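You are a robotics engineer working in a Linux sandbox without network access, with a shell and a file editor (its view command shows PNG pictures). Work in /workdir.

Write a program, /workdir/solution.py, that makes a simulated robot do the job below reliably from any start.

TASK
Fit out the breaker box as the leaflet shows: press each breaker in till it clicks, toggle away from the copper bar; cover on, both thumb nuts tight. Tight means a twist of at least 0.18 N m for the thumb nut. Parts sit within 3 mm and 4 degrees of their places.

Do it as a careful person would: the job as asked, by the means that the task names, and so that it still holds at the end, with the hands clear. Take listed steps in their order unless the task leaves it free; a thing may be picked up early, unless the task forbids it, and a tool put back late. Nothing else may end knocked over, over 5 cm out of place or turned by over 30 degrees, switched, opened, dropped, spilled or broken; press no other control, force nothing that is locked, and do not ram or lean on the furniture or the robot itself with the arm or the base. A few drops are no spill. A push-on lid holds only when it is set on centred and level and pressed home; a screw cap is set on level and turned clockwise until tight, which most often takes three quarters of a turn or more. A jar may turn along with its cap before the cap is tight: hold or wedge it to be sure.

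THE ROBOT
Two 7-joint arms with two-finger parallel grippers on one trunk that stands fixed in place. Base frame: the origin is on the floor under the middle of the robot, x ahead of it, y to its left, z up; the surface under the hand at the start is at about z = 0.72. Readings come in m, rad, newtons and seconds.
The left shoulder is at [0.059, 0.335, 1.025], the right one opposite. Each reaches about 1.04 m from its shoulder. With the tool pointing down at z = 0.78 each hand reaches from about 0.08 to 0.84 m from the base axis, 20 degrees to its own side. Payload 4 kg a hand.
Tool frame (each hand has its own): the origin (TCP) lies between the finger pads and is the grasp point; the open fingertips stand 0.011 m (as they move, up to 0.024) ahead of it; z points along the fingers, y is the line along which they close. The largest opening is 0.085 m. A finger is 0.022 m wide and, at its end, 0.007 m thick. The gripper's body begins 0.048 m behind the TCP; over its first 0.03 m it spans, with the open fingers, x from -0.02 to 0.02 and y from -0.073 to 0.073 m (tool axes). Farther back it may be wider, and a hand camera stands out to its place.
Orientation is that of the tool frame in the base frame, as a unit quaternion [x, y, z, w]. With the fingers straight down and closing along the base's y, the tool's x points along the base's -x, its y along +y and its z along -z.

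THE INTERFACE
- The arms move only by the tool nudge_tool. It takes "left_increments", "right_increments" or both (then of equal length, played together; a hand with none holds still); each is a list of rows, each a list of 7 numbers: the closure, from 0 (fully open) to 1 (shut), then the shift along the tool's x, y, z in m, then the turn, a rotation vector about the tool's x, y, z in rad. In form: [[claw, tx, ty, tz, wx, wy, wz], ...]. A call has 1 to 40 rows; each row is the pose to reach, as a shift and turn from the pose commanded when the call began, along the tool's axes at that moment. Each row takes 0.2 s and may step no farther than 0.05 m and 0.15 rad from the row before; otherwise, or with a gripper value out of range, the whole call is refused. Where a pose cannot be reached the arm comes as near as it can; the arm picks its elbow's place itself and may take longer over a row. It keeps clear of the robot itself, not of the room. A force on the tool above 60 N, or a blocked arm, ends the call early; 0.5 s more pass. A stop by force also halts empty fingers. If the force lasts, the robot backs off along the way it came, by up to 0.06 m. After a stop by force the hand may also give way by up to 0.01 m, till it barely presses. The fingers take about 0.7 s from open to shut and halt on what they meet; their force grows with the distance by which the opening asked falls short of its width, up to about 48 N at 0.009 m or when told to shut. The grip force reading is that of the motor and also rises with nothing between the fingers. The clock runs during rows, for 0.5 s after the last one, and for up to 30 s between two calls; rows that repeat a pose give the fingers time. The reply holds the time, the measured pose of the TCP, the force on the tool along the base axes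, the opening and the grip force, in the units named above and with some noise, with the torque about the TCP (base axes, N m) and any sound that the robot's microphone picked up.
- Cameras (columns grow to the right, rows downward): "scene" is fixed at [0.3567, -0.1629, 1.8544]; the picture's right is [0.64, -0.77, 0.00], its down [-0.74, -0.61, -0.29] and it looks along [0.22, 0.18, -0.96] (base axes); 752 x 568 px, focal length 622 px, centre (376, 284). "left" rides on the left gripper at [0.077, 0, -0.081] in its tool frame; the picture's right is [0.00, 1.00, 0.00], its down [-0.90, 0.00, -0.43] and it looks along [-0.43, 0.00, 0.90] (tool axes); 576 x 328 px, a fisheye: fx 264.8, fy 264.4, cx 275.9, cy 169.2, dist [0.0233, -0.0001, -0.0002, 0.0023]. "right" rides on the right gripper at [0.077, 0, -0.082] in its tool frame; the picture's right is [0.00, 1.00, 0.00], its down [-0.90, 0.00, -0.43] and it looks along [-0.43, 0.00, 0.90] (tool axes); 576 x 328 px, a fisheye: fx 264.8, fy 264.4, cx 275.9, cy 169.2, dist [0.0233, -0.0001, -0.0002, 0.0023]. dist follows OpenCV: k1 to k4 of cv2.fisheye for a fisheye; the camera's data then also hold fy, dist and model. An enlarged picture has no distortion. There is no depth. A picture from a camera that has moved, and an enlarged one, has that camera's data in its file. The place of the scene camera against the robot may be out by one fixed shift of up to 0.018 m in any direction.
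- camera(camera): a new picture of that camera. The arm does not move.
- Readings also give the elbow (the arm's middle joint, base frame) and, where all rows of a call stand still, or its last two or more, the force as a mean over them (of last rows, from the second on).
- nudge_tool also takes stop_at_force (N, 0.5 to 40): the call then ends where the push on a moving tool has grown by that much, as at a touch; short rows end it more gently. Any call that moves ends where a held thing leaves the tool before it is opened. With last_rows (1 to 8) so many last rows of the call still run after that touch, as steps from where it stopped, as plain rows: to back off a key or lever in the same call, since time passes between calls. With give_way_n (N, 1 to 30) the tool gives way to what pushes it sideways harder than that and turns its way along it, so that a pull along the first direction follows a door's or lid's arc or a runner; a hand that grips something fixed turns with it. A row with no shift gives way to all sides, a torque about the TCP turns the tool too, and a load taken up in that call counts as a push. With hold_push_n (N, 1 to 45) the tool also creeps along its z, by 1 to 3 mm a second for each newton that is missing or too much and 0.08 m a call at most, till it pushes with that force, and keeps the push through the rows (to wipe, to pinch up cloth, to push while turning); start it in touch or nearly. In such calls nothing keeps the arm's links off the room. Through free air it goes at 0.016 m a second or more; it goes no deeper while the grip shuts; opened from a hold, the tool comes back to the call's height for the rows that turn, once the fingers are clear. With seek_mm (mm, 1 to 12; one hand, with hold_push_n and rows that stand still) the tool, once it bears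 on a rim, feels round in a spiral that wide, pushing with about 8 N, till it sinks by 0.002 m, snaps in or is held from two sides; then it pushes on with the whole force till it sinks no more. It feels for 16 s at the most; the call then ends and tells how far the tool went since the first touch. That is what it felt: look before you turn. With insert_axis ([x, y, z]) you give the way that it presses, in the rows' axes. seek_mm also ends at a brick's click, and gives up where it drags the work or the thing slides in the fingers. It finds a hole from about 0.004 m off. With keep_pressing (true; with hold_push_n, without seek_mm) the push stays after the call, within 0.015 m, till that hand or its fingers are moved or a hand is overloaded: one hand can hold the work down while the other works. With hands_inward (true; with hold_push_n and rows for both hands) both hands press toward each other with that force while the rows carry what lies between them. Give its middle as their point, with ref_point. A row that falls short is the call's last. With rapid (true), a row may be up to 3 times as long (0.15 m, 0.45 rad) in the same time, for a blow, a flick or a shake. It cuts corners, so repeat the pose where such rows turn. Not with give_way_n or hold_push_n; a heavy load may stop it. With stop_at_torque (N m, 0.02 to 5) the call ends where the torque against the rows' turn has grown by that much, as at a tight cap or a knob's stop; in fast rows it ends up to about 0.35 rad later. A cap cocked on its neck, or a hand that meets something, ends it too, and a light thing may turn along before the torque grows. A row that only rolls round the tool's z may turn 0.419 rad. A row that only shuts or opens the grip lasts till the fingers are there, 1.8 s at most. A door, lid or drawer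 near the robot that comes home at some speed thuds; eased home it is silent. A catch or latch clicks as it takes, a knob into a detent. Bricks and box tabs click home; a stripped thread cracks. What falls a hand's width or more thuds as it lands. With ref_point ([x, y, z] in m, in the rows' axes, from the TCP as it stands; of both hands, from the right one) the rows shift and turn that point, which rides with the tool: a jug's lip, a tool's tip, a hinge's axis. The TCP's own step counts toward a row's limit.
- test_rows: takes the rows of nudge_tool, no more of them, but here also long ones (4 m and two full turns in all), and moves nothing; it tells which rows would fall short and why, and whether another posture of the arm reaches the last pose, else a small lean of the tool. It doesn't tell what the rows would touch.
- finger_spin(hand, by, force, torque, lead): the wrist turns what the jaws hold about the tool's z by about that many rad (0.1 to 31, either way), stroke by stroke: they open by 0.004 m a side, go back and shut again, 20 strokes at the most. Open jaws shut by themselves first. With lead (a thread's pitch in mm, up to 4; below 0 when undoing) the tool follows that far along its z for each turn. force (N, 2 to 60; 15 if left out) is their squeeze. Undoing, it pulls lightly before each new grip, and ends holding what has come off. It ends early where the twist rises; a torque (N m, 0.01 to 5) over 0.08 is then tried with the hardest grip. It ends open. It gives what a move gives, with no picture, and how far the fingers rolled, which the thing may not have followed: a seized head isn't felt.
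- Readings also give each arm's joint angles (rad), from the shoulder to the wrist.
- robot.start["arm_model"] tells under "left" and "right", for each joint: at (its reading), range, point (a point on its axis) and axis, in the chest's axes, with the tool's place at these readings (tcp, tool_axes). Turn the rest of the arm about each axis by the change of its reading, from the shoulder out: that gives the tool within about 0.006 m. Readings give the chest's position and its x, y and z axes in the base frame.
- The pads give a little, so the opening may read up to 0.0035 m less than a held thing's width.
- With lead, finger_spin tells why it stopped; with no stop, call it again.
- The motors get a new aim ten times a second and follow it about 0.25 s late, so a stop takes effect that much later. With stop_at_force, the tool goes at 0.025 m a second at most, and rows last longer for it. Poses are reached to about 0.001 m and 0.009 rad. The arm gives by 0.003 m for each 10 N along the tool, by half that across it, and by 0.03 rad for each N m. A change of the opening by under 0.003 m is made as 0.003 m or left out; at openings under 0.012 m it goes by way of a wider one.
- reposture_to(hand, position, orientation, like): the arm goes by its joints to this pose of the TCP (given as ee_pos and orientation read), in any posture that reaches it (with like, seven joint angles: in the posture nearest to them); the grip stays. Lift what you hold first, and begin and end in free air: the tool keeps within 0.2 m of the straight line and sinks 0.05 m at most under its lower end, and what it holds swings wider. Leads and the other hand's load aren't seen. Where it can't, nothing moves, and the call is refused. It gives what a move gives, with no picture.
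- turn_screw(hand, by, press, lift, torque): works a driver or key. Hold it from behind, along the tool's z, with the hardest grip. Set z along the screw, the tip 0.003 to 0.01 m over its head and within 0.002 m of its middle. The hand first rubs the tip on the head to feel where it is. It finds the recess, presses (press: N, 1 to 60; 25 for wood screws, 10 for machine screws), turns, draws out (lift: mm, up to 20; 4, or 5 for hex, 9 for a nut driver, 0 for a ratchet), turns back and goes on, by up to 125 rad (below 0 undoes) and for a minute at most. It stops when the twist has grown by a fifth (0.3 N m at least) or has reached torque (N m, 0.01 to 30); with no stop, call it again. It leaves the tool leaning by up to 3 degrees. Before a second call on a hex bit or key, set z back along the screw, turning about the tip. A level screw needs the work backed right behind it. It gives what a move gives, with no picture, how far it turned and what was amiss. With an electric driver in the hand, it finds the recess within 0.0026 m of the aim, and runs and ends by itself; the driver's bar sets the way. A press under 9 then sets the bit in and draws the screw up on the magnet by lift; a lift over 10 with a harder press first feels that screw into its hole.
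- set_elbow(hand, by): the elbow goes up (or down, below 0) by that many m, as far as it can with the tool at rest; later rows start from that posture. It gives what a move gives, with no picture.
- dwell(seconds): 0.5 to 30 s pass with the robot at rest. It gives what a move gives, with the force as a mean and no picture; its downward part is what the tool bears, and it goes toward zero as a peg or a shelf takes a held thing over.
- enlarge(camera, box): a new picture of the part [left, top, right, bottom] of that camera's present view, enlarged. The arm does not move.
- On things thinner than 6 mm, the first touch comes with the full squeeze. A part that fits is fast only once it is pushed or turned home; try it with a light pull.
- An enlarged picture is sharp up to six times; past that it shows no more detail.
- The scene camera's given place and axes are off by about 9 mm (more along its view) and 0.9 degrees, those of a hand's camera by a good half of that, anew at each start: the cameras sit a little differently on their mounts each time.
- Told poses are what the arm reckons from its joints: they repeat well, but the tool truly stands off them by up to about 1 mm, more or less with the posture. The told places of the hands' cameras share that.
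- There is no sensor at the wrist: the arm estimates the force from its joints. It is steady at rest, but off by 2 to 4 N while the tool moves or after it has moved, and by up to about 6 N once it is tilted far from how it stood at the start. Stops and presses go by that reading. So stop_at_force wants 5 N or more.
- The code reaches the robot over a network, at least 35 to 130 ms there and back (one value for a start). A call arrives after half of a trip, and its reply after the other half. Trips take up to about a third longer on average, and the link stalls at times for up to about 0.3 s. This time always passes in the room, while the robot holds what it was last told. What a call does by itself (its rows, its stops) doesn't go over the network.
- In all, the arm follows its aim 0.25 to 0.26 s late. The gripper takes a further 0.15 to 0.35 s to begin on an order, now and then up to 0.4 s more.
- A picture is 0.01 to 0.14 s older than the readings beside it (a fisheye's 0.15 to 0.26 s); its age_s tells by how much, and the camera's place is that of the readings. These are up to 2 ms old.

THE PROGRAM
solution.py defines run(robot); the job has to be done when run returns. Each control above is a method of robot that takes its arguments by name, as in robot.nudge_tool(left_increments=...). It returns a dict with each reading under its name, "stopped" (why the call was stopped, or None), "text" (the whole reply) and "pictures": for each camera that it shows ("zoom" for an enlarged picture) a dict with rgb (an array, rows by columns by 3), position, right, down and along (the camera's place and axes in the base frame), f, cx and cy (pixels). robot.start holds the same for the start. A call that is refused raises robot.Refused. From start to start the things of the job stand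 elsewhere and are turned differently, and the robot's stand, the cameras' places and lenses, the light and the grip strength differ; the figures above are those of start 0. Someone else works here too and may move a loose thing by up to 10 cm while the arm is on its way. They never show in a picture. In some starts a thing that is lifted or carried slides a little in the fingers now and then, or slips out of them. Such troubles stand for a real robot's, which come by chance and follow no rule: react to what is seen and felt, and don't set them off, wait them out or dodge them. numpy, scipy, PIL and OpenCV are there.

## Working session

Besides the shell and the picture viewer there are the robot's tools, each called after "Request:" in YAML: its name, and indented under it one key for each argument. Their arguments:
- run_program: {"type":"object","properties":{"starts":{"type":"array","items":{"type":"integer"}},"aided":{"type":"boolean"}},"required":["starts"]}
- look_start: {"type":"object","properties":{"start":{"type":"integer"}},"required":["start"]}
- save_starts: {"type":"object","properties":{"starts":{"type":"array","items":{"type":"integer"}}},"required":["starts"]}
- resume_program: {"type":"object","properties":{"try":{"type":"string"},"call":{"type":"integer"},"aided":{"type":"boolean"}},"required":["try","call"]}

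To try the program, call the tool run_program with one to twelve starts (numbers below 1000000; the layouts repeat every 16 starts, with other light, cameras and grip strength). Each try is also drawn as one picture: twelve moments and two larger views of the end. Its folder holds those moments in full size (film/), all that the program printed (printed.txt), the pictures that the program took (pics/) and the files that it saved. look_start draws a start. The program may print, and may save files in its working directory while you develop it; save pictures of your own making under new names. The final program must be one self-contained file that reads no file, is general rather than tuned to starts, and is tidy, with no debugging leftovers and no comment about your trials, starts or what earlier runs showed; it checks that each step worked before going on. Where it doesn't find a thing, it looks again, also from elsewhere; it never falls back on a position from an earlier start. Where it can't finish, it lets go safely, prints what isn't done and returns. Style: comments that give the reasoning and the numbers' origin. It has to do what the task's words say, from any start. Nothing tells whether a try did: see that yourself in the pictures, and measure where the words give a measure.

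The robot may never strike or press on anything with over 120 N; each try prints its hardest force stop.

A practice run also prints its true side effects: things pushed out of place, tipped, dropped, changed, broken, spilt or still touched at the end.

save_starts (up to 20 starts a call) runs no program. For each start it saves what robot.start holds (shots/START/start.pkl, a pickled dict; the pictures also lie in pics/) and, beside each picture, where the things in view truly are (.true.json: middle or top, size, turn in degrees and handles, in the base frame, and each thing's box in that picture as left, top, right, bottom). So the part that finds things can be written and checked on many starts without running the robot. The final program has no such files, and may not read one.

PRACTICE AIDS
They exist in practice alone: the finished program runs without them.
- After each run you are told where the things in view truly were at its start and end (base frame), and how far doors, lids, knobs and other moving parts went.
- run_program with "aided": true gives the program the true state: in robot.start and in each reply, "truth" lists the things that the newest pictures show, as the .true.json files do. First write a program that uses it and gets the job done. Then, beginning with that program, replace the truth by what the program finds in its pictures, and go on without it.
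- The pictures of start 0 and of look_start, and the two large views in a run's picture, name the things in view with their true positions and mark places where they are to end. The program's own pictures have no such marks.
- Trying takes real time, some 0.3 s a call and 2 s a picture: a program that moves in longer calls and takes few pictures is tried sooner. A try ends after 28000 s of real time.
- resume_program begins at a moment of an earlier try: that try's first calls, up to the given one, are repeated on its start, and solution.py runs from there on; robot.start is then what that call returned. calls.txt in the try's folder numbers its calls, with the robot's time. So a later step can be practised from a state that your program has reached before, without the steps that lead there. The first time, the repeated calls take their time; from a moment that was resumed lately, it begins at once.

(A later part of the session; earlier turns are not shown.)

Request:
run_program:
  starts: [17,19,29]
  aided: true

```text
start 17: the program ran to its end; ended at 1477 s after 527 calls; force stops 0; side effects: none; picture: runs/011_start17/film.png
truly, at the start (base frame, m): breaker cover middle [0.595, -0.26, 0.753], turned -90.0 degrees; double breaker middle [0.829, 0.3, 0.751], turned -5.0 degrees; ground-fault breaker middle [0.541, 0.533, 0.742], turned 90.0 degrees; single breaker middle [0.741, 0.49, 0.744], turned 162.0 degrees; single breaker middle [0.744, 0.289, 0.744], turned 122.0 degrees; ground-fault breaker middle [0.684, 0.404, 0.744], turned 92.0 degrees; single breaker middle [0.648, 0.327, 0.744], turned 128.0 degrees; single breaker middle [0.459, 0.257, 0.74], turned -180.0 degrees; thumb nut middle [0.734, -0.071, 0.74], turned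 -94.0 degrees; thumb nut middle [0.765, -0.21, 0.74], turned 83.0 degrees; breaker box middle [0.595, 0.08, 0.771], turned -90.0 degrees; breaker box kit board middle [0.64, 0.04, 0.73], turned -90.0 degrees
truly, at the end (base frame, m): breaker cover middle [0.596, 0.08, 0.811], turned -90.0 degrees; double breaker middle [0.596, 0.156, 0.782], turned -90.0 degrees; ground-fault breaker middle [0.596, 0.042, 0.782], turned -90.0 degrees; single breaker middle [0.596, 0.016, 0.782], turned -90.0 degrees; single breaker middle [0.596, 0.067, 0.782], turned -90.0 degrees; ground-fault breaker middle [0.596, 0.118, 0.782], turned -90.0 degrees; single breaker middle [0.596, 0.092, 0.782], turned -90.0 degrees; single breaker middle [0.596, -0.009, 0.782], turned -90.0 degrees; thumb nut middle [0.596, -0.049, 0.809], turned 155.0 degrees; thumb nut middle [0.596, 0.209, 0.809], turned 110.0 degrees
Trouble: the ground-fault breaker slipped in the left hand.
Trouble: the ground-fault breaker slipped in the left hand.
Trouble: the fingers met something on their way to the single breaker.
Trouble: the single breaker slipped in the right hand.
Trouble: the ground-fault breaker slipped in the left hand.
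Trouble: the grip on the thumb nut is 0 mm wide.

start 19: the program ran to its end; ended at 1050 s after 488 calls; force stops 0; side effects: none; picture: runs/011_start19/film.png
truly, at the start (base frame, m): breaker cover middle [0.595, -0.31, 0.753], turned -90.0 degrees; double breaker middle [0.759, 0.465, 0.757], turned 125.0 degrees; ground-fault breaker middle [0.632, 0.477, 0.743], turned 90.0 degrees; single breaker middle [0.525, 0.24, 0.744], turned -39.0 degrees; single breaker middle [0.698, 0.289, 0.744], turned -141.0 degrees; ground-fault breaker middle [0.66, 0.228, 0.744], turned -89.0 degrees; single breaker middle [0.551, 0.369, 0.744], turned -58.0 degrees; single breaker middle [0.658, 0.386, 0.744], turned -88.0 degrees; thumb nut middle [0.758, -0.385, 0.74], turned 0.0 degrees; thumb nut middle [0.816, -0.351, 0.733], turned -86.0 degrees; breaker box middle [0.595, 0.03, 0.771], turned -90.0 degrees; breaker box kit board middle [0.64, -0.01, 0.73], turned -90.0 degrees; breaker box leaflet middle [0.903, -0.01, 0.853], turned -90.0 degrees
truly, at the end (base frame, m): breaker cover middle [0.595, -0.31, 0.753], turned -90.0 degrees; double breaker middle [0.595, 0.106, 0.782], turned -90.0 degrees; ground-fault breaker middle [0.595, 0.068, 0.782], turned -90.0 degrees; single breaker middle [0.525, 0.24, 0.744], turned -43.0 degrees; single breaker middle [0.384, -0.13, 0.732], turned -2.0 degrees; ground-fault breaker middle [0.595, -0.008, 0.782], turned -90.0 degrees; single breaker middle [0.595, 0.017, 0.782], turned -90.0 degrees; single breaker middle [0.595, 0.042, 0.782], turned -90.0 degrees; thumb nut middle [0.758, -0.385, 0.74], turned -1.0 degrees; thumb nut middle [0.816, -0.351, 0.733], turned -86.0 degrees
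Trouble: the single breaker slipped in the left hand.
Trouble: the single breaker slipped in the left hand.
Trouble: the single breaker slipped in the left hand.
Trouble: the ground-fault breaker slipped in the left hand.
Trouble: the ground-fault breaker has slid in the fingers.
Trouble: the left hand does not get to [0.5 0.2 0.8].
Trouble: the left hand does not get to [0.5 0.2 0.8].
Trouble: the left hand does not get to [0.5 0.2 0.8].
Trouble: the left hand does not get to [0.5 0.2 0.8].
Trouble: the left hand does not get to [0.5 0.2 0.8].
Trouble: the left hand does not get to [0.5 0.2 0.8].
Trouble: the left hand does not get to [0.5 0.2 0.8].
Trouble: the left hand does not get to [0.5 0.2 0.8].
Trouble: the left hand does not get to [0.5 0.2 0.8].
Trouble: the left hand does not get to [0.5 0.2 0.8].
Not done: the left hand does not get to [0.5 0.2 0.8] ['single breaker', 'single breaker', 'cover', 'thumb nut', 'thumb nut']

start 29: the program ran to its end; ended at 511 s after 255 calls; force stops 0; side effects: none; picture: runs/011_start29/film.png
truly, at the start (base frame, m): breaker cover middle [0.595, -0.41, 0.753], turned -90.0 degrees; double breaker middle [0.692, 0.251, 0.757], turned 26.0 degrees; ground-fault breaker middle [0.604, 0.188, 0.744], turned -152.0 degrees; single breaker middle [0.628, 0.39, 0.74], turned 90.0 degrees; single breaker middle [0.662, 0.124, 0.744], turned -95.0 degrees; ground-fault breaker middle [0.461, 0.083, 0.74], turned -180.0 degrees; single breaker middle [0.458, 0.204, 0.739], turned 180.0 degrees; single breaker middle [0.8, 0.177, 0.744], turned 0.0 degrees; thumb nut middle [0.75, -0.223, 0.74], turned 164.0 degrees; thumb nut middle [0.811, -0.385, 0.733], turned -147.0 degrees; breaker box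 middle [0.595, -0.07, 0.771], turned -90.0 degrees; breaker box kit board middle [0.64, -0.11, 0.73], turned -90.0 degrees
truly, at the end (base frame, m): breaker cover middle [0.595, -0.41, 0.753], turned -90.0 degrees; double breaker middle [0.595, 0.006, 0.782], turned -90.0 degrees; ground-fault breaker middle [0.604, 0.188, 0.744], turned -152.0 degrees; single breaker middle [0.628, 0.39, 0.74], turned 90.0 degrees; single breaker middle [0.595, -0.057, 0.782], turned -90.0 degrees; ground-fault breaker middle [0.595, -0.032, 0.782], turned -91.0 degrees; single breaker middle [0.458, 0.204, 0.739], turned 180.0 degrees; single breaker middle [0.8, 0.177, 0.744], turned 0.0 degrees; thumb nut middle [0.75, -0.223, 0.74], turned 164.0 degrees; thumb nut middle [0.811, -0.386, 0.733], turned -146.0 degrees
Trouble: the fingers met something on their way to the single breaker.
Trouble: the left hand does not get to [0.6 0.4 0.8].
Trouble: the left hand does not get to [0.6 0.4 0.8].
Trouble: the left hand does not get to [0.6 0.4 0.8].
Trouble: the left hand does not get to [0.6 0.4 0.8].
Trouble: the left hand does not get to [0.6 0.4 0.8].
Trouble: the left hand does not get to [0.6 0.4 0.8].
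Trouble: the left hand does not get to [0.6 0.4 0.8].
Trouble: the left hand does not get to [0.6 0.4 0.8].
Trouble: the left hand does not get to [0.6 0.4 0.8].
Not done: the left hand does not get to [0.6 0.4 0.8] ['single breaker', 'ground-fault breaker', 'single breaker', 'single breaker', 'cover', 'thumb nut', 'thumb nut']
```

```bash
cd /workdir; ls; ls runs; wc -l src/*.py dev/*.py; df -h . | tail -1; cat tools/ev.sh; cat build.sh
```

```text
build.sh
dev
pics
runs
shots
solution.py
src
start0
tools
002_start0
003_start15
004_start15
005_start12
006_start14
007_start14
008_start0
008_start1
008_start2
008_start3
008_start4
008_start5
008_start6
008_start7
009_start0
010_start17
010_start19
010_start29
011_start17
011_start19
011_start29
    95 src/p0_head.py
   201 src/p1_shapes.py
   219 src/p2_vision.py
   193 src/p2b_find.py
   152 src/p3_arm.py
   198 src/p4_plan.py
   304 src/p5_bench.py
   348 src/p6_job.py
    38 dev/base0.py
    28 dev/collect.py
    96 dev/hooks.py
    49 dev/lib.py
    57 dev/meas.py
  1978 total
/dev/vda        252G  2.6G   79G   4% /
#!/bin/bash
# ev.sh run from to : the event log between two robot times
grep -v " pic \|SNAP\|hold_push_n" /workdir/runs/$1/log.txt | awk -v a=$2 -v b=$3 '$1>=a && $1<=b' | sed -e 's/the force on the tool changed by as much as w.*/TOUCH/' -e "s/{'stop_at_force': \([0-9]*\)}/sf\1/" -e 's/nudge_ //' -e 's/  */ /g' -e 's/ground-fault breaker/GF/; s/ breaker//' -e 's/(\(left\|right\) hand)://' | cut -c1-${4:-150}
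#!/bin/bash
# build.sh dev|final [extra files]
cd /workdir
cat src/p0_head.py src/p1_shapes.py src/p2_vision.py src/p2b_find.py src/p3_arm.py src/p4_plan.py src/p5_bench.py src/p6_job.py > solution.py
if [ "$1" = dev ]; then shift; cat "$@" dev/hooks.py </dev/null >> solution.py; fi
python3 -m py_compile solution.py && wc -l solution.py; rm -rf __pycache__
```

```bash
cd /workdir; cat src/p0_head.py src/p1_shapes.py src/p3_arm.py
```

```text
"""Fit out the breaker box: seven breakers, the cover and two thumb nuts.

Every thing is a small solid model whose edges are fitted to the hand cameras' pictures.
A breaker has to go in upright, held by its nose, as its neighbours leave no room at its
sides. One that lies is therefore first stood up on the bare table and then taken again.

Poses are 4 x 4 matrices in the base frame. Lengths are in m, those of the models in mm.
"""
from functools import cached_property, lru_cache
from itertools import product

import cv2
import numpy as np
from scipy.spatial import ConvexHull
from scipy.spatial.transform import Rotation

MM = 0.001
DEG = np.pi / 180


class Trouble(Exception):
    """A step did not work. The text says what was seen or felt, and where is the place to look."""

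    def __init__(self, text, where=None):
        super().__init__(text)
        self.where = where


# ---------------------------------------------------------------------------- poses

def pose(position=(0, 0, 0), rotation=None):
    result = np.eye(4)
    result[:3, 3] = position
    if rotation is not None:
        result[:3, :3] = rotation
    return result


def shift(x=0.0, y=0.0, z=0.0):
    return pose((x, y, z))


def turn(x=0.0, y=0.0, z=0.0):
    return pose(rotation=Rotation.from_rotvec([x, y, z]).as_matrix())


def from_vector(vector):
    """The pose of a shift (three numbers) and a rotation vector (three more)."""
    return pose(vector[:3], Rotation.from_rotvec(vector[3:6]).as_matrix())


def to_vector(transform):
    return np.r_[transform[:3, 3], Rotation.from_matrix(transform[:3, :3]).as_rotvec()]


def inverse(transform):
    return np.linalg.inv(transform)


def apply(transform, points):
    return np.asarray(points) @ transform[:3, :3].T + transform[:3, 3]


def gap(a, b):
    """Distance and angle between two poses."""
    vector = to_vector(inverse(a) @ b)
    return np.linalg.norm(vector[:3]), np.linalg.norm(vector[3:])


def heading(transform):
    """Direction of a pose's x axis, seen from above."""
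    return np.arctan2(transform[1, 0], transform[0, 0])


def levelled(transform):
    return pose(transform[:3, 3]) @ turn(z=heading(transform))


def unit(vectors):
    return vectors / np.maximum(np.linalg.norm(vectors, axis=-1, keepdims=True), 1e-12)


def swing(a, b):
    """Rotation vector of the shortest turn from direction a to direction b."""
    axis = np.cross(a, b)
    return unit(axis) * np.arctan2(np.linalg.norm(axis), np.dot(a, b))


def between(a, b, count):
    """Poses on the straight way from a (left out) to b."""
    vector = to_vector(inverse(a) @ b)
    return [a @ from_vector(vector * k / count) for k in range(1, count + 1)]


FINGERS_DOWN = turn(y=np.pi)


# ---------------------------------------------------------------------------- shapes

def block(x, y, z):
    return np.array(list(product(x, y, z)), float)


def circle(radius, z, x=0.0, y=0.0, count=16):
    angles = np.arange(count + 1) * 2 * np.pi / count
    return np.c_[x + radius * np.cos(angles), y + radius * np.sin(angles), np.full(count + 1, z)]


def cylinder(radius, z, x=0.0, y=0.0, count=16):
    return np.vstack([circle(radius, level, x, y, count) for level in z])


def chamfered(x, y, z, size):
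    """A block whose upper and upright edges are cut off."""
    inner_x, inner_y, wall = (x[0] + size, x[1] - size), (y[0] + size, y[1] - size), (z[0], z[1] - size)
    return np.vstack([block(x, inner_y, wall), block(inner_x, y, wall), block(inner_x, inner_y, z)])


def mirrored(parts, axis):
    """The parts, and their mirror images across one axis."""
    flip = np.where(np.arange(3) == axis, -1, 1)
    return [np.array(part, float) * sign for part in parts for sign in (1, flip)]


def steps_along(a, b, spacing):
    count = max(1, round(np.linalg.norm(b - a) / spacing))
    return a + (np.arange(count)[:, None] + 0.5) / count * (b - a)


class Shape:
    """A thing as convex solids, each given by its corners in mm.

    Its edges are sampled for the fit to a picture: those of the solids, but for the
    `plain` ones that show none to rely on, and the further `lines`.
    """

    def __init__(self, solids=(), plain=(), lines=(), spacing=4.0):
        hulls = [ConvexHull(np.array(corners) * MM) for corners in (*solids, *plain)]
        faces = [np.unique(hull.equations.round(7), axis=0) for hull in hulls]
        self.planes = np.vstack(faces)
        self.firsts = np.cumsum([0] + [len(f) for f in faces[:-1]])
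        self.corners = np.vstack([hull.points[hull.vertices] for hull in hulls])
        self.bounds = np.array([self.corners.min(axis=0), self.corners.max(axis=0)])
        self.middle = self.bounds.mean(axis=0)
        self.radius = np.linalg.norm(self.corners - self.middle, axis=1).max()
        self.hulls, self.spacing = hulls, spacing * MM
        samples = [np.empty((0, 12))]
        for index, hull in enumerate(hulls):
            for a, b, first, second in self.edges_of(hull):
                points = steps_along(a, b, spacing * MM)
                # Where an edge touches another solid, it is a seam or lies in a dark corner.
                free = np.delete(self.depths(points), index, axis=1).min(axis=1, initial=1) > 0.6 * MM
                if index < len(solids):
                    samples += [np.r_[p, unit(b - a), first, second] for p in points[free]]
        for line in lines:
            line = np.array(line) * MM
            for a, b in zip(line, line[1:]):
                samples += [np.r_[p, unit(b - a), np.zeros(6)] for p in steps_along(a, b, spacing * MM)]
        self.points, self.tangents, *self.normals = np.split(np.vstack(samples), 4, axis=1)

    @cached_property
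    def skin(self):
        """Points all over the surface, the corners among them."""
        points = []
        for hull in self.hulls:
            for a, b, c in hull.points[hull.simplices]:
                count = int(np.linalg.norm([a - b, b - c, c - a], axis=1).max() / self.spacing) + 1
                i, j = np.array(np.triu_indices(count + 1))[:, :, None] / count
                points.append(a + j * (b - a) + i * (c - b))
        points = np.vstack(points)
        firsts = np.unique(np.rint(points / self.spacing), axis=0, return_index=True)[1]
        return np.vstack([points[firsts], self.corners])

    @staticmethod
    def edges_of(hull):
        for face, neighbours in enumerate(hull.neighbors):
            for corner, other in enumerate(neighbours):
                first, second = hull.equations[[face, other], :3]
                if face < other and first @ second < 0.9999:
                    yield *hull.points[np.delete(hull.simplices[face], corner)], first, second

    def depths(self, points):
        """How far each point lies outside each solid, at least."""
        return np.maximum.reduceat(points @ self.planes[:, :3].T + self.planes[:, 3], self.firsts, axis=1)

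    def hides(self, eye, points, margin=-0.3 * MM):
        """Whether the solids, grown by the margin, lie between the eye and each point."""
        height = self.planes[:, :3] @ eye + self.planes[:, 3] - margin
        rate = (points - eye) @ self.planes[:, :3].T
        crossing = -height / np.where(np.abs(rate) < 1e-12, 1e-12, rate)
        enter = np.maximum.reduceat(np.where(rate < 0, crossing, 0), self.firsts, axis=1)
        leave = np.minimum.reduceat(np.where(rate < 0, 1, np.minimum(crossing, 1)), self.firsts, axis=1)
        return np.any(enter < leave, axis=1)


# The sizes below were measured in the hand cameras' pictures and with the fingers.
PITCH = 25.4                               # of the slots
BOX_TOP = 65.6
STUD_X, STUD_TOP = 130.0, 77.0
SEAT = 12.8                                # a breaker's base over the box's, once clicked in
SHOULDER, NOSE_TOP = 50.2, 65.3


def breaker_solids(slots):
    """Body, foot, nose and toggle.

    x across its thickness, y toward the notch for the copper bar, z up from its base.
    """
    def sides(inset):
        return inset - slots * PITCH / 2, slots * PITCH / 2 - inset

    return [block(sides(0.6), (-37, 37), (9.1, SHOULDER)),
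            np.vstack([block(sides(1.5), (-37, 21.1), (1.4, 9.1)), block(sides(2.9), (-35.8, 21.1), (0,))]),
            np.vstack([block(sides(1.1), (-20, 20), (SHOULDER, 63.9)), block(sides(1.1), (-18.6, 18.6), (NOSE_TOP,))]),
            chamfered(sides(5.4), (-15, -5), (NOSE_TOP, 74.4), 1.5)]


def breaker_shape(slots, test_button):
    """A breaker with its rivets, and either a test button or a label and terminal screws."""
    solids = breaker_solids(slots)
    lines = mirrored([circle(2.2, slots * PITCH / 2, y, z, 6)[:, [2, 0, 1]] for y, z in ((28, 42.6), (-27.8, 18))], 0)
    if test_button:
        solids.append(chamfered((-5.9, 5.9), (10, 17), (NOSE_TOP, 68.4), 1))
    else:
        lines.append([(x, y, NOSE_TOP) for x, y in ((-9, -3), (9, -3), (9, 8), (-9, 8), (-9, -3))])
        lines += [circle(4.5, SHOULDER + 0.3, (k + 0.5 - slots / 2) * PITCH, -29, 8) for k in range(slots)]
    return Shape(solids, lines=lines, spacing=3.5)


def slot_seat(before, slots):
    """Where a breaker sits in the box, with so many of the eight slots taken to its left."""
    return np.array([(before + slots / 2 - 4) * PITCH, 0.0, SEAT])


def box_shape(widths=()):
    """The box, with breakers of these widths in it.

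    x along the slots from left to right, y toward the copper bar, z up from its base.
    """
    taken = sum(widths)
    breakers = [solid + slot_seat(sum(widths[:k]), slots)
                for k, slots in enumerate(widths) for solid in breaker_solids(slots)]
    bar = [block(((taken - 4) * PITCH - 0.2, 101.8), (23.3, 35.9), (SEAT, 19.8))] if taken < 8 else []
    return Shape(mirrored([block((-149.9, 149.9), (77.2, 79.9), (0, BOX_TOP))], 1)
                 + mirrored([block((147.2, 149.9), (-79.9, 79.9), (0, BOX_TOP)),
                             block((116, 147.2), (-13.6, 13.6), (63.3, 65.3))], 0) + bar + breakers,
                 plain=mirrored([block((-104, 104), (38, 43.5), (0, 26))], 1)
                 + mirrored([cylinder(3, (65, STUD_TOP), STUD_X, count=8)], 0)
                 + [block((-150, 150), (-80, 80), (0, 2)), block((-104, 104), (-38, 38), (0, SEAT))],
                 spacing=5)


BOX = box_shape()

# The same axes as the box's; z up from its underside.
PLATE, HANDLE_Y, HANDLE_TOP = 2.5, 52.0, 27.0
COVER = Shape(mirrored([block((-153, 153), (21, 83), (0, PLATE)),
                        chamfered((-30, 30), (HANDLE_Y - 6, HANDLE_Y + 6), (PLATE, HANDLE_TOP), 3)], 1)
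              + mirrored([block((103, 153), (-21, 21), (0, PLATE))], 0),
              lines=mirrored([circle(4.5, PLATE, STUD_X, count=12)], 0), spacing=6)

# z along the thread, up from the hub's end.
HUB, NUT_TOP = 4.0, 17.0
NUT = Shape([cylinder(13.45, (HUB, NUT_TOP), count=24), cylinder(7, (0, HUB))],
            lines=[circle(3.35, level, count=10) for level in (0, NUT_TOP)], spacing=3)


def fingertip(opening):
    """How far the tips stand ahead of the TCP: each finger swings on a link of 57.15 mm."""
    return (np.sqrt(57.15 ** 2 - (opening / MM / 2 - 5.44) ** 2) - 32.4) * MM


@lru_cache(maxsize=None)
def gripper_shape(millimetres):
    """The fingers at an opening, and the palm, in the tool frame."""
    y, tip = millimetres / 2, fingertip(millimetres * MM) / MM
    finger = [block((-11, 11), (y, y + 7.5), (tip - 37.5, tip)),
              block((-7.5, 7.5), (y + 7.5, y + 12.5), (tip - 44, tip - 6)),
              np.vstack([block((-19.5, 19.5), (y + 2, y + 28), (tip - 44,)),
                         block((-19.5, 19.5), (5, 67), (-92, -76))])]
    return Shape(plain=mirrored(finger, 1) + [block((-20, 20), (-41, 41), (-100, -48))], spacing=7)


# What lies behind the palm: its housing, the camera with its bracket, and the wrist.
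WRIST = Shape(plain=[cylinder(38, (-100, -140), count=12), block((-54, -28), (-15, 15), (-118, -82)),
                     block((60, 105), (-20, 20), (-120, -75)), block((0, 86), (-50, 50), (-165, -134)),
                     cylinder(55, (-140, -360), count=12)], spacing=18)

# The open pads' outlines as the hand's own camera sees them.
PADS = Shape(plain=[block((-20, 20), (-41, 41), (-100, -60))], spacing=1, lines=mirrored(
    [[(-11, 42.6, -24), (-11, 42.6, 3)], [(-4, 42.6, 10.9), (4, 42.6, 10.9)],
     [(9.5, 43.5, 9.4), (9.5, 48.5, 9.4)], [(11, 49.05, 0), (11, 49.05, 5)]], 1))

# The board that the kit lies on, and the leaflet that leans behind it, each from the table up.
BOARD = Shape([block((-480, 480), (-160, 160), (0, 12))], spacing=12)
LEAFLET = Shape([[(x, y, z) for x in (-210, 210) for y, z in ((0, 0), (135, 265), (190, 0))]], spacing=12)


# ---------------------------------------------------------------------------- the arms

OPEN = 0.085
# Elbow up, wrist bent downward. The arms mirror each other, so both take these angles.
EASY_POSTURE = np.array([0.0, 0.8, -0.3, 1.3, 0.1, 1.1, 0.0])
# Planned postures keep off the joints' ends and off the stretched elbow and wrist.
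JOINT_LOW = np.array([-2.0, 0.05, -2.0, 0.22, -2.3, 0.35, -2.85])
JOINT_HIGH = np.array([2.0, 1.60, 2.0, 2.35, 2.3, 1.92, 2.85])


class Kinematics:
    """The arm model of robot.start, for many postures at once."""

    def __init__(self, model, chest):
        self.at = np.array(model["at"])
        self.points = apply(chest, model["point"])
        self.axes = unit(np.array(model["axis"]) @ chest[:3, :3].T)
        self.tool = chest @ pose(model["tcp"], np.array(model["tool_axes"]).T)
        self.cross = np.array([np.cross(np.eye(3), axis) for axis in self.axes])

    def forward(self, joints):
        """Tool poses, with a point and the direction of each joint's axis."""
        count = len(joints)
        rotation, offset = np.tile(np.eye(3), (count, 1, 1)), np.zeros((count, 3))
        points, axes = np.empty((count, 7, 3)), np.empty((count, 7, 3))
        for j, cross in enumerate(self.cross):
            points[:, j] = rotation @ self.points[j] + offset
            axes[:, j] = rotation @ self.axes[j]
            angle = (joints[:, j] - self.at[j])[:, None, None]
            rotation = rotation @ (np.eye(3) + np.sin(angle) * cross
                                   + (1 - np.cos(angle)) * (cross @ cross))
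            offset = points[:, j] - rotation @ self.points[j]
        chain = np.tile(np.eye(4), (count, 1, 1))
        chain[:, :3, :3], chain[:, :3, 3] = rotation, offset
        return chain @ self.tool, points, axes

    def solve(self, targets, any_roll=False):
        """Postures for the tool poses, and what each costs (infinite: out of reach)."""
        targets = np.asarray(targets)
        joints = np.tile(EASY_POSTURE, (len(targets), 1))
        for step in range(45):
            tools, points, axes = self.forward(joints)
            # The last joint only rolls the tool, so it is set outright.
            relative = tools[:, :3, :3].transpose(0, 2, 1) @ targets[:, :3, :3]
            roll = np.arctan2(relative[:, 1, 0] - relative[:, 0, 1],
                              relative[:, 0, 0] + relative[:, 1, 1])
            miss = np.concatenate([targets[:, :3, 3] - tools[:, :3, 3],
                                   0.3 * (targets[:, :3, 2] - tools[:, :3, 2])], axis=1)
            if step == 44:
                break
            axes, points = axes[:, :6], points[:, :6]
            jacobian = np.concatenate([np.cross(axes, tools[:, None, :3, 3] - points),
                                       0.3 * np.cross(axes, tools[:, None, :3, 2])], axis=2)
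            ease = (0.15 if step < 30 else 0.0) * (EASY_POSTURE - joints)[:, :6]
            normal = jacobian @ jacobian.transpose(0, 2, 1) + 3e-4 * np.eye(6)
            left = miss - np.einsum("nji,nj->ni", jacobian, ease)
            change = ease + np.linalg.solve(normal, jacobian @ left[:, :, None])[:, :, 0]
            change *= np.minimum(1, 0.4 / np.maximum(np.abs(change).max(1, keepdims=True), 1e-9))
            joints[:, :6] = np.clip(joints[:, :6] + change, JOINT_LOW[:6], JOINT_HIGH[:6])
        joints[:, 6] = roll * np.sign(np.sum(axes[:, 6] * tools[:, :3, 2], axis=1))
        reached = ((np.linalg.norm(miss, axis=1) < 1.0 * MM)
                   & (any_roll | (np.abs(joints[:, 6]) < JOINT_HIGH[6]))
                   & (points[:, 3, 2] > 1.0)            # the elbow well over the table
                   & (points[:, 5, 0] > 0.22))          # the wrist clear of the trunk
        room = np.minimum(joints - JOINT_LOW, JOINT_HIGH - joints)
        cost = (np.maximum(0.4 - room, 0).sum(axis=1) * 2
                + 0.15 * np.sum((joints - EASY_POSTURE)[:, :6] ** 2, axis=1))
        return joints, np.where(reached, cost, np.inf)


class Hand:
    """One arm with its gripper and camera. It keeps track of the commanded pose."""

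    def __init__(self, robot, name, readings):
        self.robot, self.name, self.readings = robot, name, readings
        self.side = 1 if name == "left" else -1
        chest = pose(readings["chest position"], np.array(readings["chest axes"]).T)
        self.kinematics = Kinematics(robot.start["arm_model"][name], chest)
        self.commanded = self.tool
        self.opening = OPEN
        self.load = None                   # the thing held
        self.grasp = None                  # how it was taken
        self.hold = np.eye(4)              # its pose in the tool frame
        self.clicked = False               # whether a click was heard since this was reset
        self.lens = inverse(self.tool) @ told_camera(robot.start["pictures"][name])
        self.mount = np.eye(4)             # the camera's true pose within its told one
        self.balance = np.ones(3, np.float32)
        self.first_view = View(robot.start["pictures"][name], self)

    def read(self, key):
        return self.readings[f"{self.name}_{key}"]

    @property
    def tool(self):
        return pose(self.read("ee_pos"), Rotation.from_quat(self.read("orientation")).as_matrix())

    def call(self, control, **arguments):
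        try:
            reply = getattr(self.robot, control)(**arguments)
        except self.robot.Refused as refusal:
            raise Trouble(f"{control} was refused: {refusal}") from refusal
        self.readings.update({k: v for k, v in reply.items() if k != "pictures"})
        self.clicked |= "snap" in str(reply.get("heard"))
        return reply

    def look(self, point=None, radius=1.0):
        """An enlarged picture of what lies within the radius of a point, or of all ahead."""
        fisheye = self.first_view
        local = (0, 0, 1) if point is None else apply(inverse(self.tool @ self.lens @ self.mount), point)
        half = np.clip(fisheye.focal[0] * np.arctan2(radius, np.linalg.norm(local)), 30, 160)
        centre = np.clip(fisheye.pixels(np.array(local, float)), half, fisheye.size - half)
        box = [int(value) for value in (*(centre - half), *(centre + half))]
        return View(self.call("enlarge", camera=self.name, box=box)["pictures"]["zoom"], self)

    def rows(self, poses, stride=0.045):
        """Rows through the poses, within 0.05 m and 0.15 rad of each other."""
        origin, rows, last = inverse(self.commanded), [], np.zeros(6)
        for target in poses:
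            vector = to_vector(origin @ target)
            step = vector - last
            count = int(max(np.linalg.norm(step[:3]) / stride, np.linalg.norm(step[3:]) / 0.14)) + 1
            rows += [[1 - self.opening / OPEN, *(last + step * k / count).tolist()]
                     for k in range(1, count + 1)]
            last = vector
        return rows

    def play(self, poses, settle=0, stride=0.045, **options):
        """Goes through the poses, in as many calls as it takes, till a call is stopped."""
        poses = list(poses) + [poses[-1]] * settle
        while poses:
            count = 1                      # a rotation vector flips at pi: stay under that
            while (count < len(poses) and gap(self.commanded, poses[count])[1] < 2.4
                   and len(self.rows(poses[:count + 1], stride)) <= 40):
                count += 1
            reply = self.call("nudge_tool", **options,
                              **{f"{self.name}_increments": self.rows(poses[:count], stride)})
            self.commanded, poses = poses[count - 1], poses[count:]
            if reply["stopped"] or not self.is_at(self.commanded, 6 * MM, 3 * DEG):
                self.commanded = self.tool
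                break
        return reply

    def is_at(self, target, distance=2.5 * MM, angle=1.5 * DEG):
        return np.all(np.less(gap(target, self.tool), (distance, angle)))

    def set_opening(self, opening):
        """Opens or shuts the fingers where the hand is, and tells their true opening."""
        self.opening = float(np.clip(opening, 0.0, OPEN))
        self.play([self.commanded], settle=2)
        return self.read("grip_width")
```

```bash
cd /workdir; cat src/p4_plan.py
```

```text
# ---------------------------------------------------------------------------- planning

class Terrain:
    """The heights of all that stands on the table, in cells of 2 mm."""

    CELL, CORNER, SIZE = 2 * MM, np.array([0.1, -0.9]), (550, 900)
    MARGINS = (1, 3, 6)                    # cells by which the things are taken to be wider

    def __init__(self, things, table):
        self.heights = np.full(self.SIZE, table, np.float32)
        for thing in things:
            for hull in thing.shape.hulls:
                corners = self.cells(apply(thing.pose, hull.points))
                area = tuple(slice(along.min(), along.max() + 1) for along in corners)
                ground = np.moveaxis(np.mgrid[area], 0, -1) * self.CELL + self.CORNER
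                planes = hull.equations @ inverse(thing.pose)
                rise = np.where(np.abs(planes[:, 2]) < 1e-6, 1e-6, planes[:, 2])
                levels = -(ground @ planes[:, :2].T + planes[:, 3]) / rise
                top, bottom = levels[..., rise > 0].min(axis=-1), levels[..., rise < 0].max(axis=-1)
                self.heights[area] = np.maximum(self.heights[area], np.where(top >= bottom, top, 0))
        self.widened = [cv2.dilate(self.heights, cv2.getStructuringElement(cv2.MORPH_ELLIPSE, (2 * m + 1,) * 2))
                        for m in self.MARGINS]

    def cells(self, points):
        index = np.rint((points[..., :2] - self.CORNER) / self.CELL).astype(np.int32)
        return tuple(np.clip(index[..., k], 0, self.SIZE[k] - 1) for k in (0, 1))

    def headroom(self, poses, points):
        """For each margin and pose, how far the lowest of the points stays over the terrain."""
        result = np.empty((len(self.MARGINS), len(poses)))
        for k, place in enumerate(poses):
            world = apply(place, points)
            cells = self.cells(world)
            result[:, k] = [np.min(world[:, 2] - heights[cells]) for heights in self.widened]
        return result


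@lru_cache(maxsize=None)
def hand_points(*openings):
    """Points all over the hand, at each of these openings in mm."""
    return np.vstack([gripper_shape(round(opening)).skin for opening in openings] + [WRIST.skin])


class Grasp:
    """A way to hold a thing: its fingertips' middle in mm, their direction, and the closing axis."""

    def __init__(self, tip, forward, closing, width, cost, play=7.0, final=False):
        forward, closing = np.array(forward, float), np.array(closing, float)
        self.tool = pose(np.array(tip) * MM - fingertip(width * MM) * forward,
                         np.array([np.cross(closing, forward), closing, forward]).T)
        self.width, self.opening = width, min(width + 2 * play, OPEN / MM)
        self.cost, self.final = cost, final


def leaning(angle, toward):
    """The way that fingers point which come from above, but lean toward a level direction."""
    return -np.sin(angle * DEG) * np.array(toward) - np.cos(angle * DEG) * np.array([0, 0, 1])


def breaker_grasps(slots):
    """A pad is 22 mm wide, and its corners stay 2.5 mm off the shoulders and off the table."""
    half, grasps = slots * PITCH / 2, []
    for flip in (1, -1):
        along = (0, flip, 0)
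        # Only the nose, taken straight from above, leaves room for the neighbours in the box.
        grasps += [Grasp((0, 0, SHOULDER + 2), (0, 0, -1), along, 40, 0.0, final=True)]
        for side in (1, -1):
            for angle in (35, 45, 55, 70, 90, 110, 125):
                sin, cos = np.sin(angle * DEG), abs(np.cos(angle * DEG))
                x = side * max(2.5 - half + 11 * cos, -9 * sin)
                forward = leaning(angle, (side, 0, 0))
                grasps += [Grasp((x, 0, 30 + 8 * forward[2]), forward, along, 74, 0.3)]
                if angle <= 90:
                    grasps += [Grasp((x, 0, SHOULDER + 2.5 + 11 * sin), forward, along, 40, 0.5)]
            # From a shoulder to the base or the notch, where both of its ends are blocked.
            for (end, low), lean in product(((-34, 0.0), (35, 8.5)), (-25, 0, 25)):
                sin, cos = np.sin(lean * DEG), np.cos(lean * DEG)
                if lean * end >= 0:
                    grasps += [Grasp((side * max(2.5 - half + 11 * abs(sin), -9), end, (SHOULDER + low) / 2),
                                     (-side * cos, -sin, 0), (0, 0, flip), SHOULDER - low, 1.5)]
        # Across its thickness, for one that stands on an end.
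        for angle in (-90, -45, 0, 45, 90):
            forward = leaning(angle, (0, 1, 0))
            grasps += [Grasp((0, 0, 32) - 2 * forward, forward, (flip, 0, 0), 2 * half, 1.0)]
    return grasps


def nut_grasps():
    """Across the knurled disc, which lies 6 to 17 mm over the hub's end."""
    grasps = []
    for yaw in np.arange(12) * 30 * DEG:
        toward, closing = np.array([np.cos(yaw), np.sin(yaw), 0]), (-np.sin(yaw), np.cos(yaw), 0)
        grasps += [Grasp((0, 0, 7.5), (0, 0, -1), closing, 26, 0.0, final=True)]
        for angle, sign in product((20, 35, 45, 55, 90, 125, 145, 180), (1, -1)):
            forward = leaning(angle, toward)
            height = 11 if angle >= 90 else max(7.5, 2.5 + 11 * np.sin(angle * DEG))
            grasps += [Grasp((0, 0, height) - 2.5 * np.sin(angle * DEG) * toward, forward,
                             sign * np.array(closing), 26, 0.5)]
    return grasps


GRASPS = {kind: breaker_grasps(kind.slots) for kind in ROW}
GRASPS[NUT_KIND] = nut_grasps()
GRASPS[COVER_KIND] = [Grasp((0, side * HANDLE_Y, PLATE + 3), (0, 0, -1), (0, flip, 0), 12, 0.0, 10, True)
                      for side, flip in product((1, -1), repeat=2)]

ENTRY = shift(z=-25 * MM)                  # the last stretch to a grasp runs along the fingers
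HOVER = shift(z=55 * MM)                   # and the one before it straight down


def grasp_costs(hands, terrain, tools, points, free=False):
    """What it costs each hand to come to each tool pose; infinite where it can't.

    With free, the room at these poses is known to be enough and isn't checked.
    """
    costs = np.full((len(hands), len(tools)), np.inf)
    index = np.flatnonzero(tools[:, 2, 2] < -np.cos(63 * DEG))
    crowding = np.zeros(len(tools))
    for stage in () if free else (np.eye(4), shift(z=-12 * MM), ENTRY):
        room = terrain.headroom(tools[index] @ stage, points)
        tight = (room[1] < 0.5 * MM) * 1.5 + (room[2] < 0) * 0.4 + (room[0] < 1.5 * MM) * 0.5
        crowding[index] = np.maximum(crowding[index], tight)
        index = index[room[0] > 0.3 * MM]
    if len(index):
        for k, hand in enumerate(hands):
            low = hand.kinematics.solve(tools[index])[1]
            high = hand.kinematics.solve(HOVER @ tools[index] @ ENTRY)[1]
            costs[k, index] = np.maximum(low, high) + crowding[index]
    return costs


class Plan:
    """The cheapest ways to get a thing to its goal, by way of resting places if need be.

    places[0] is the goal. value[p] is what it costs to go on from place p, and
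    onward[h, g] what it costs once hand h holds the thing by grasp g.
    """

    REGRASP = 4.0                          # the cost of setting a thing down and taking it anew

    def __init__(self, hands, terrain, kind, goal, rests):
        self.hands, self.grasps = hands, GRASPS[kind]
        self.places = np.array([goal, *rests])
        costs = np.concatenate([self.costs(terrain, self.places[:1], goal=True),
                                self.costs(terrain, self.places[1:])], axis=2)
        self.value = np.r_[0, np.full(len(rests), np.inf)]
        for _ in range(4):
            self.onward = np.min(costs + self.value, axis=2)
            self.value[1:] = self.REGRASP + np.min(costs + self.onward[:, :, None], axis=(0, 1))[1:]

    def costs(self, terrain, places, goal=False):
        """By hand, grasp and place."""
        costs = np.full((len(self.hands), len(self.grasps), len(places)), np.inf)
        for size in {(grasp.width, grasp.opening) for grasp in self.grasps}:
            group = [k for k, grasp in enumerate(self.grasps)
                     if (grasp.width, grasp.opening) == size and (grasp.final or not goal)]
            if group:
                tools = np.concatenate([places @ self.grasps[k].tool for k in group])
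                found = grasp_costs(self.hands, terrain, tools, hand_points(*size), goal)
                costs[:, group] = found.reshape(len(self.hands), len(group), len(places))
        return costs + np.array([grasp.cost for grasp in self.grasps])[:, None] / 2


def ways_between(start, end):
    """Straight ways from one tool pose to another, turning either way round the upright."""
    def lean(tool):
        return turn(*swing((0, 0, -1), tool[:3, 2]))

    first, last = (heading(inverse(lean(tool)) @ tool @ FINGERS_DOWN) for tool in (start, end))
    least = (last - first + np.pi) % (2 * np.pi) - np.pi
    for yaw in (least, least - np.copysign(2 * np.pi, least)):
        count = int(max(gap(start, end)[0] / 0.03, (abs(yaw) + gap(lean(start), lean(end))[1]) / 0.13)) + 1
        way = []
        for share in np.linspace(0, 1, count + 1):
            blend = (1 - share) * start + share * end
            way.append(shift(*blend[:3, 3]) @ lean(blend) @ turn(z=first + share * yaw) @ FINGERS_DOWN)
        yield np.array(way)


def lifted(way, terrain, points):
    """The way raised till it passes 25 mm over everything, with slopes of 1 in 1."""
    need = way[:, 2, 3] + np.maximum(25 * MM - terrain.headroom(way, points)[-1], 0)
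    steps = np.arange(len(way))
    raised = way.copy()
    raised[:, 2, 3] = np.max(need - 0.025 * np.maximum(np.abs(steps - steps[:, None]) - 1, 0), axis=1)
    return raised


def can_follow(hand, way):
    """Whether the arm reaches all of a way, and its last joint gets round without meeting its end."""
    joints, costs = hand.kinematics.solve(way, any_roll=True)
    roll, now = np.unwrap(joints[:, 6]), hand.read("joint angles")[6]
    roll += 2 * np.pi * np.round((now - roll[0]) / (2 * np.pi))
    limit = max(JOINT_HIGH[6], abs(roll[0])) + 0.1
    return (np.isfinite(costs[2:-2]).all() and np.abs(np.diff(roll)).max() < 1
            and np.abs(roll).max() < limit and abs(roll[-1]) < np.pi)
```

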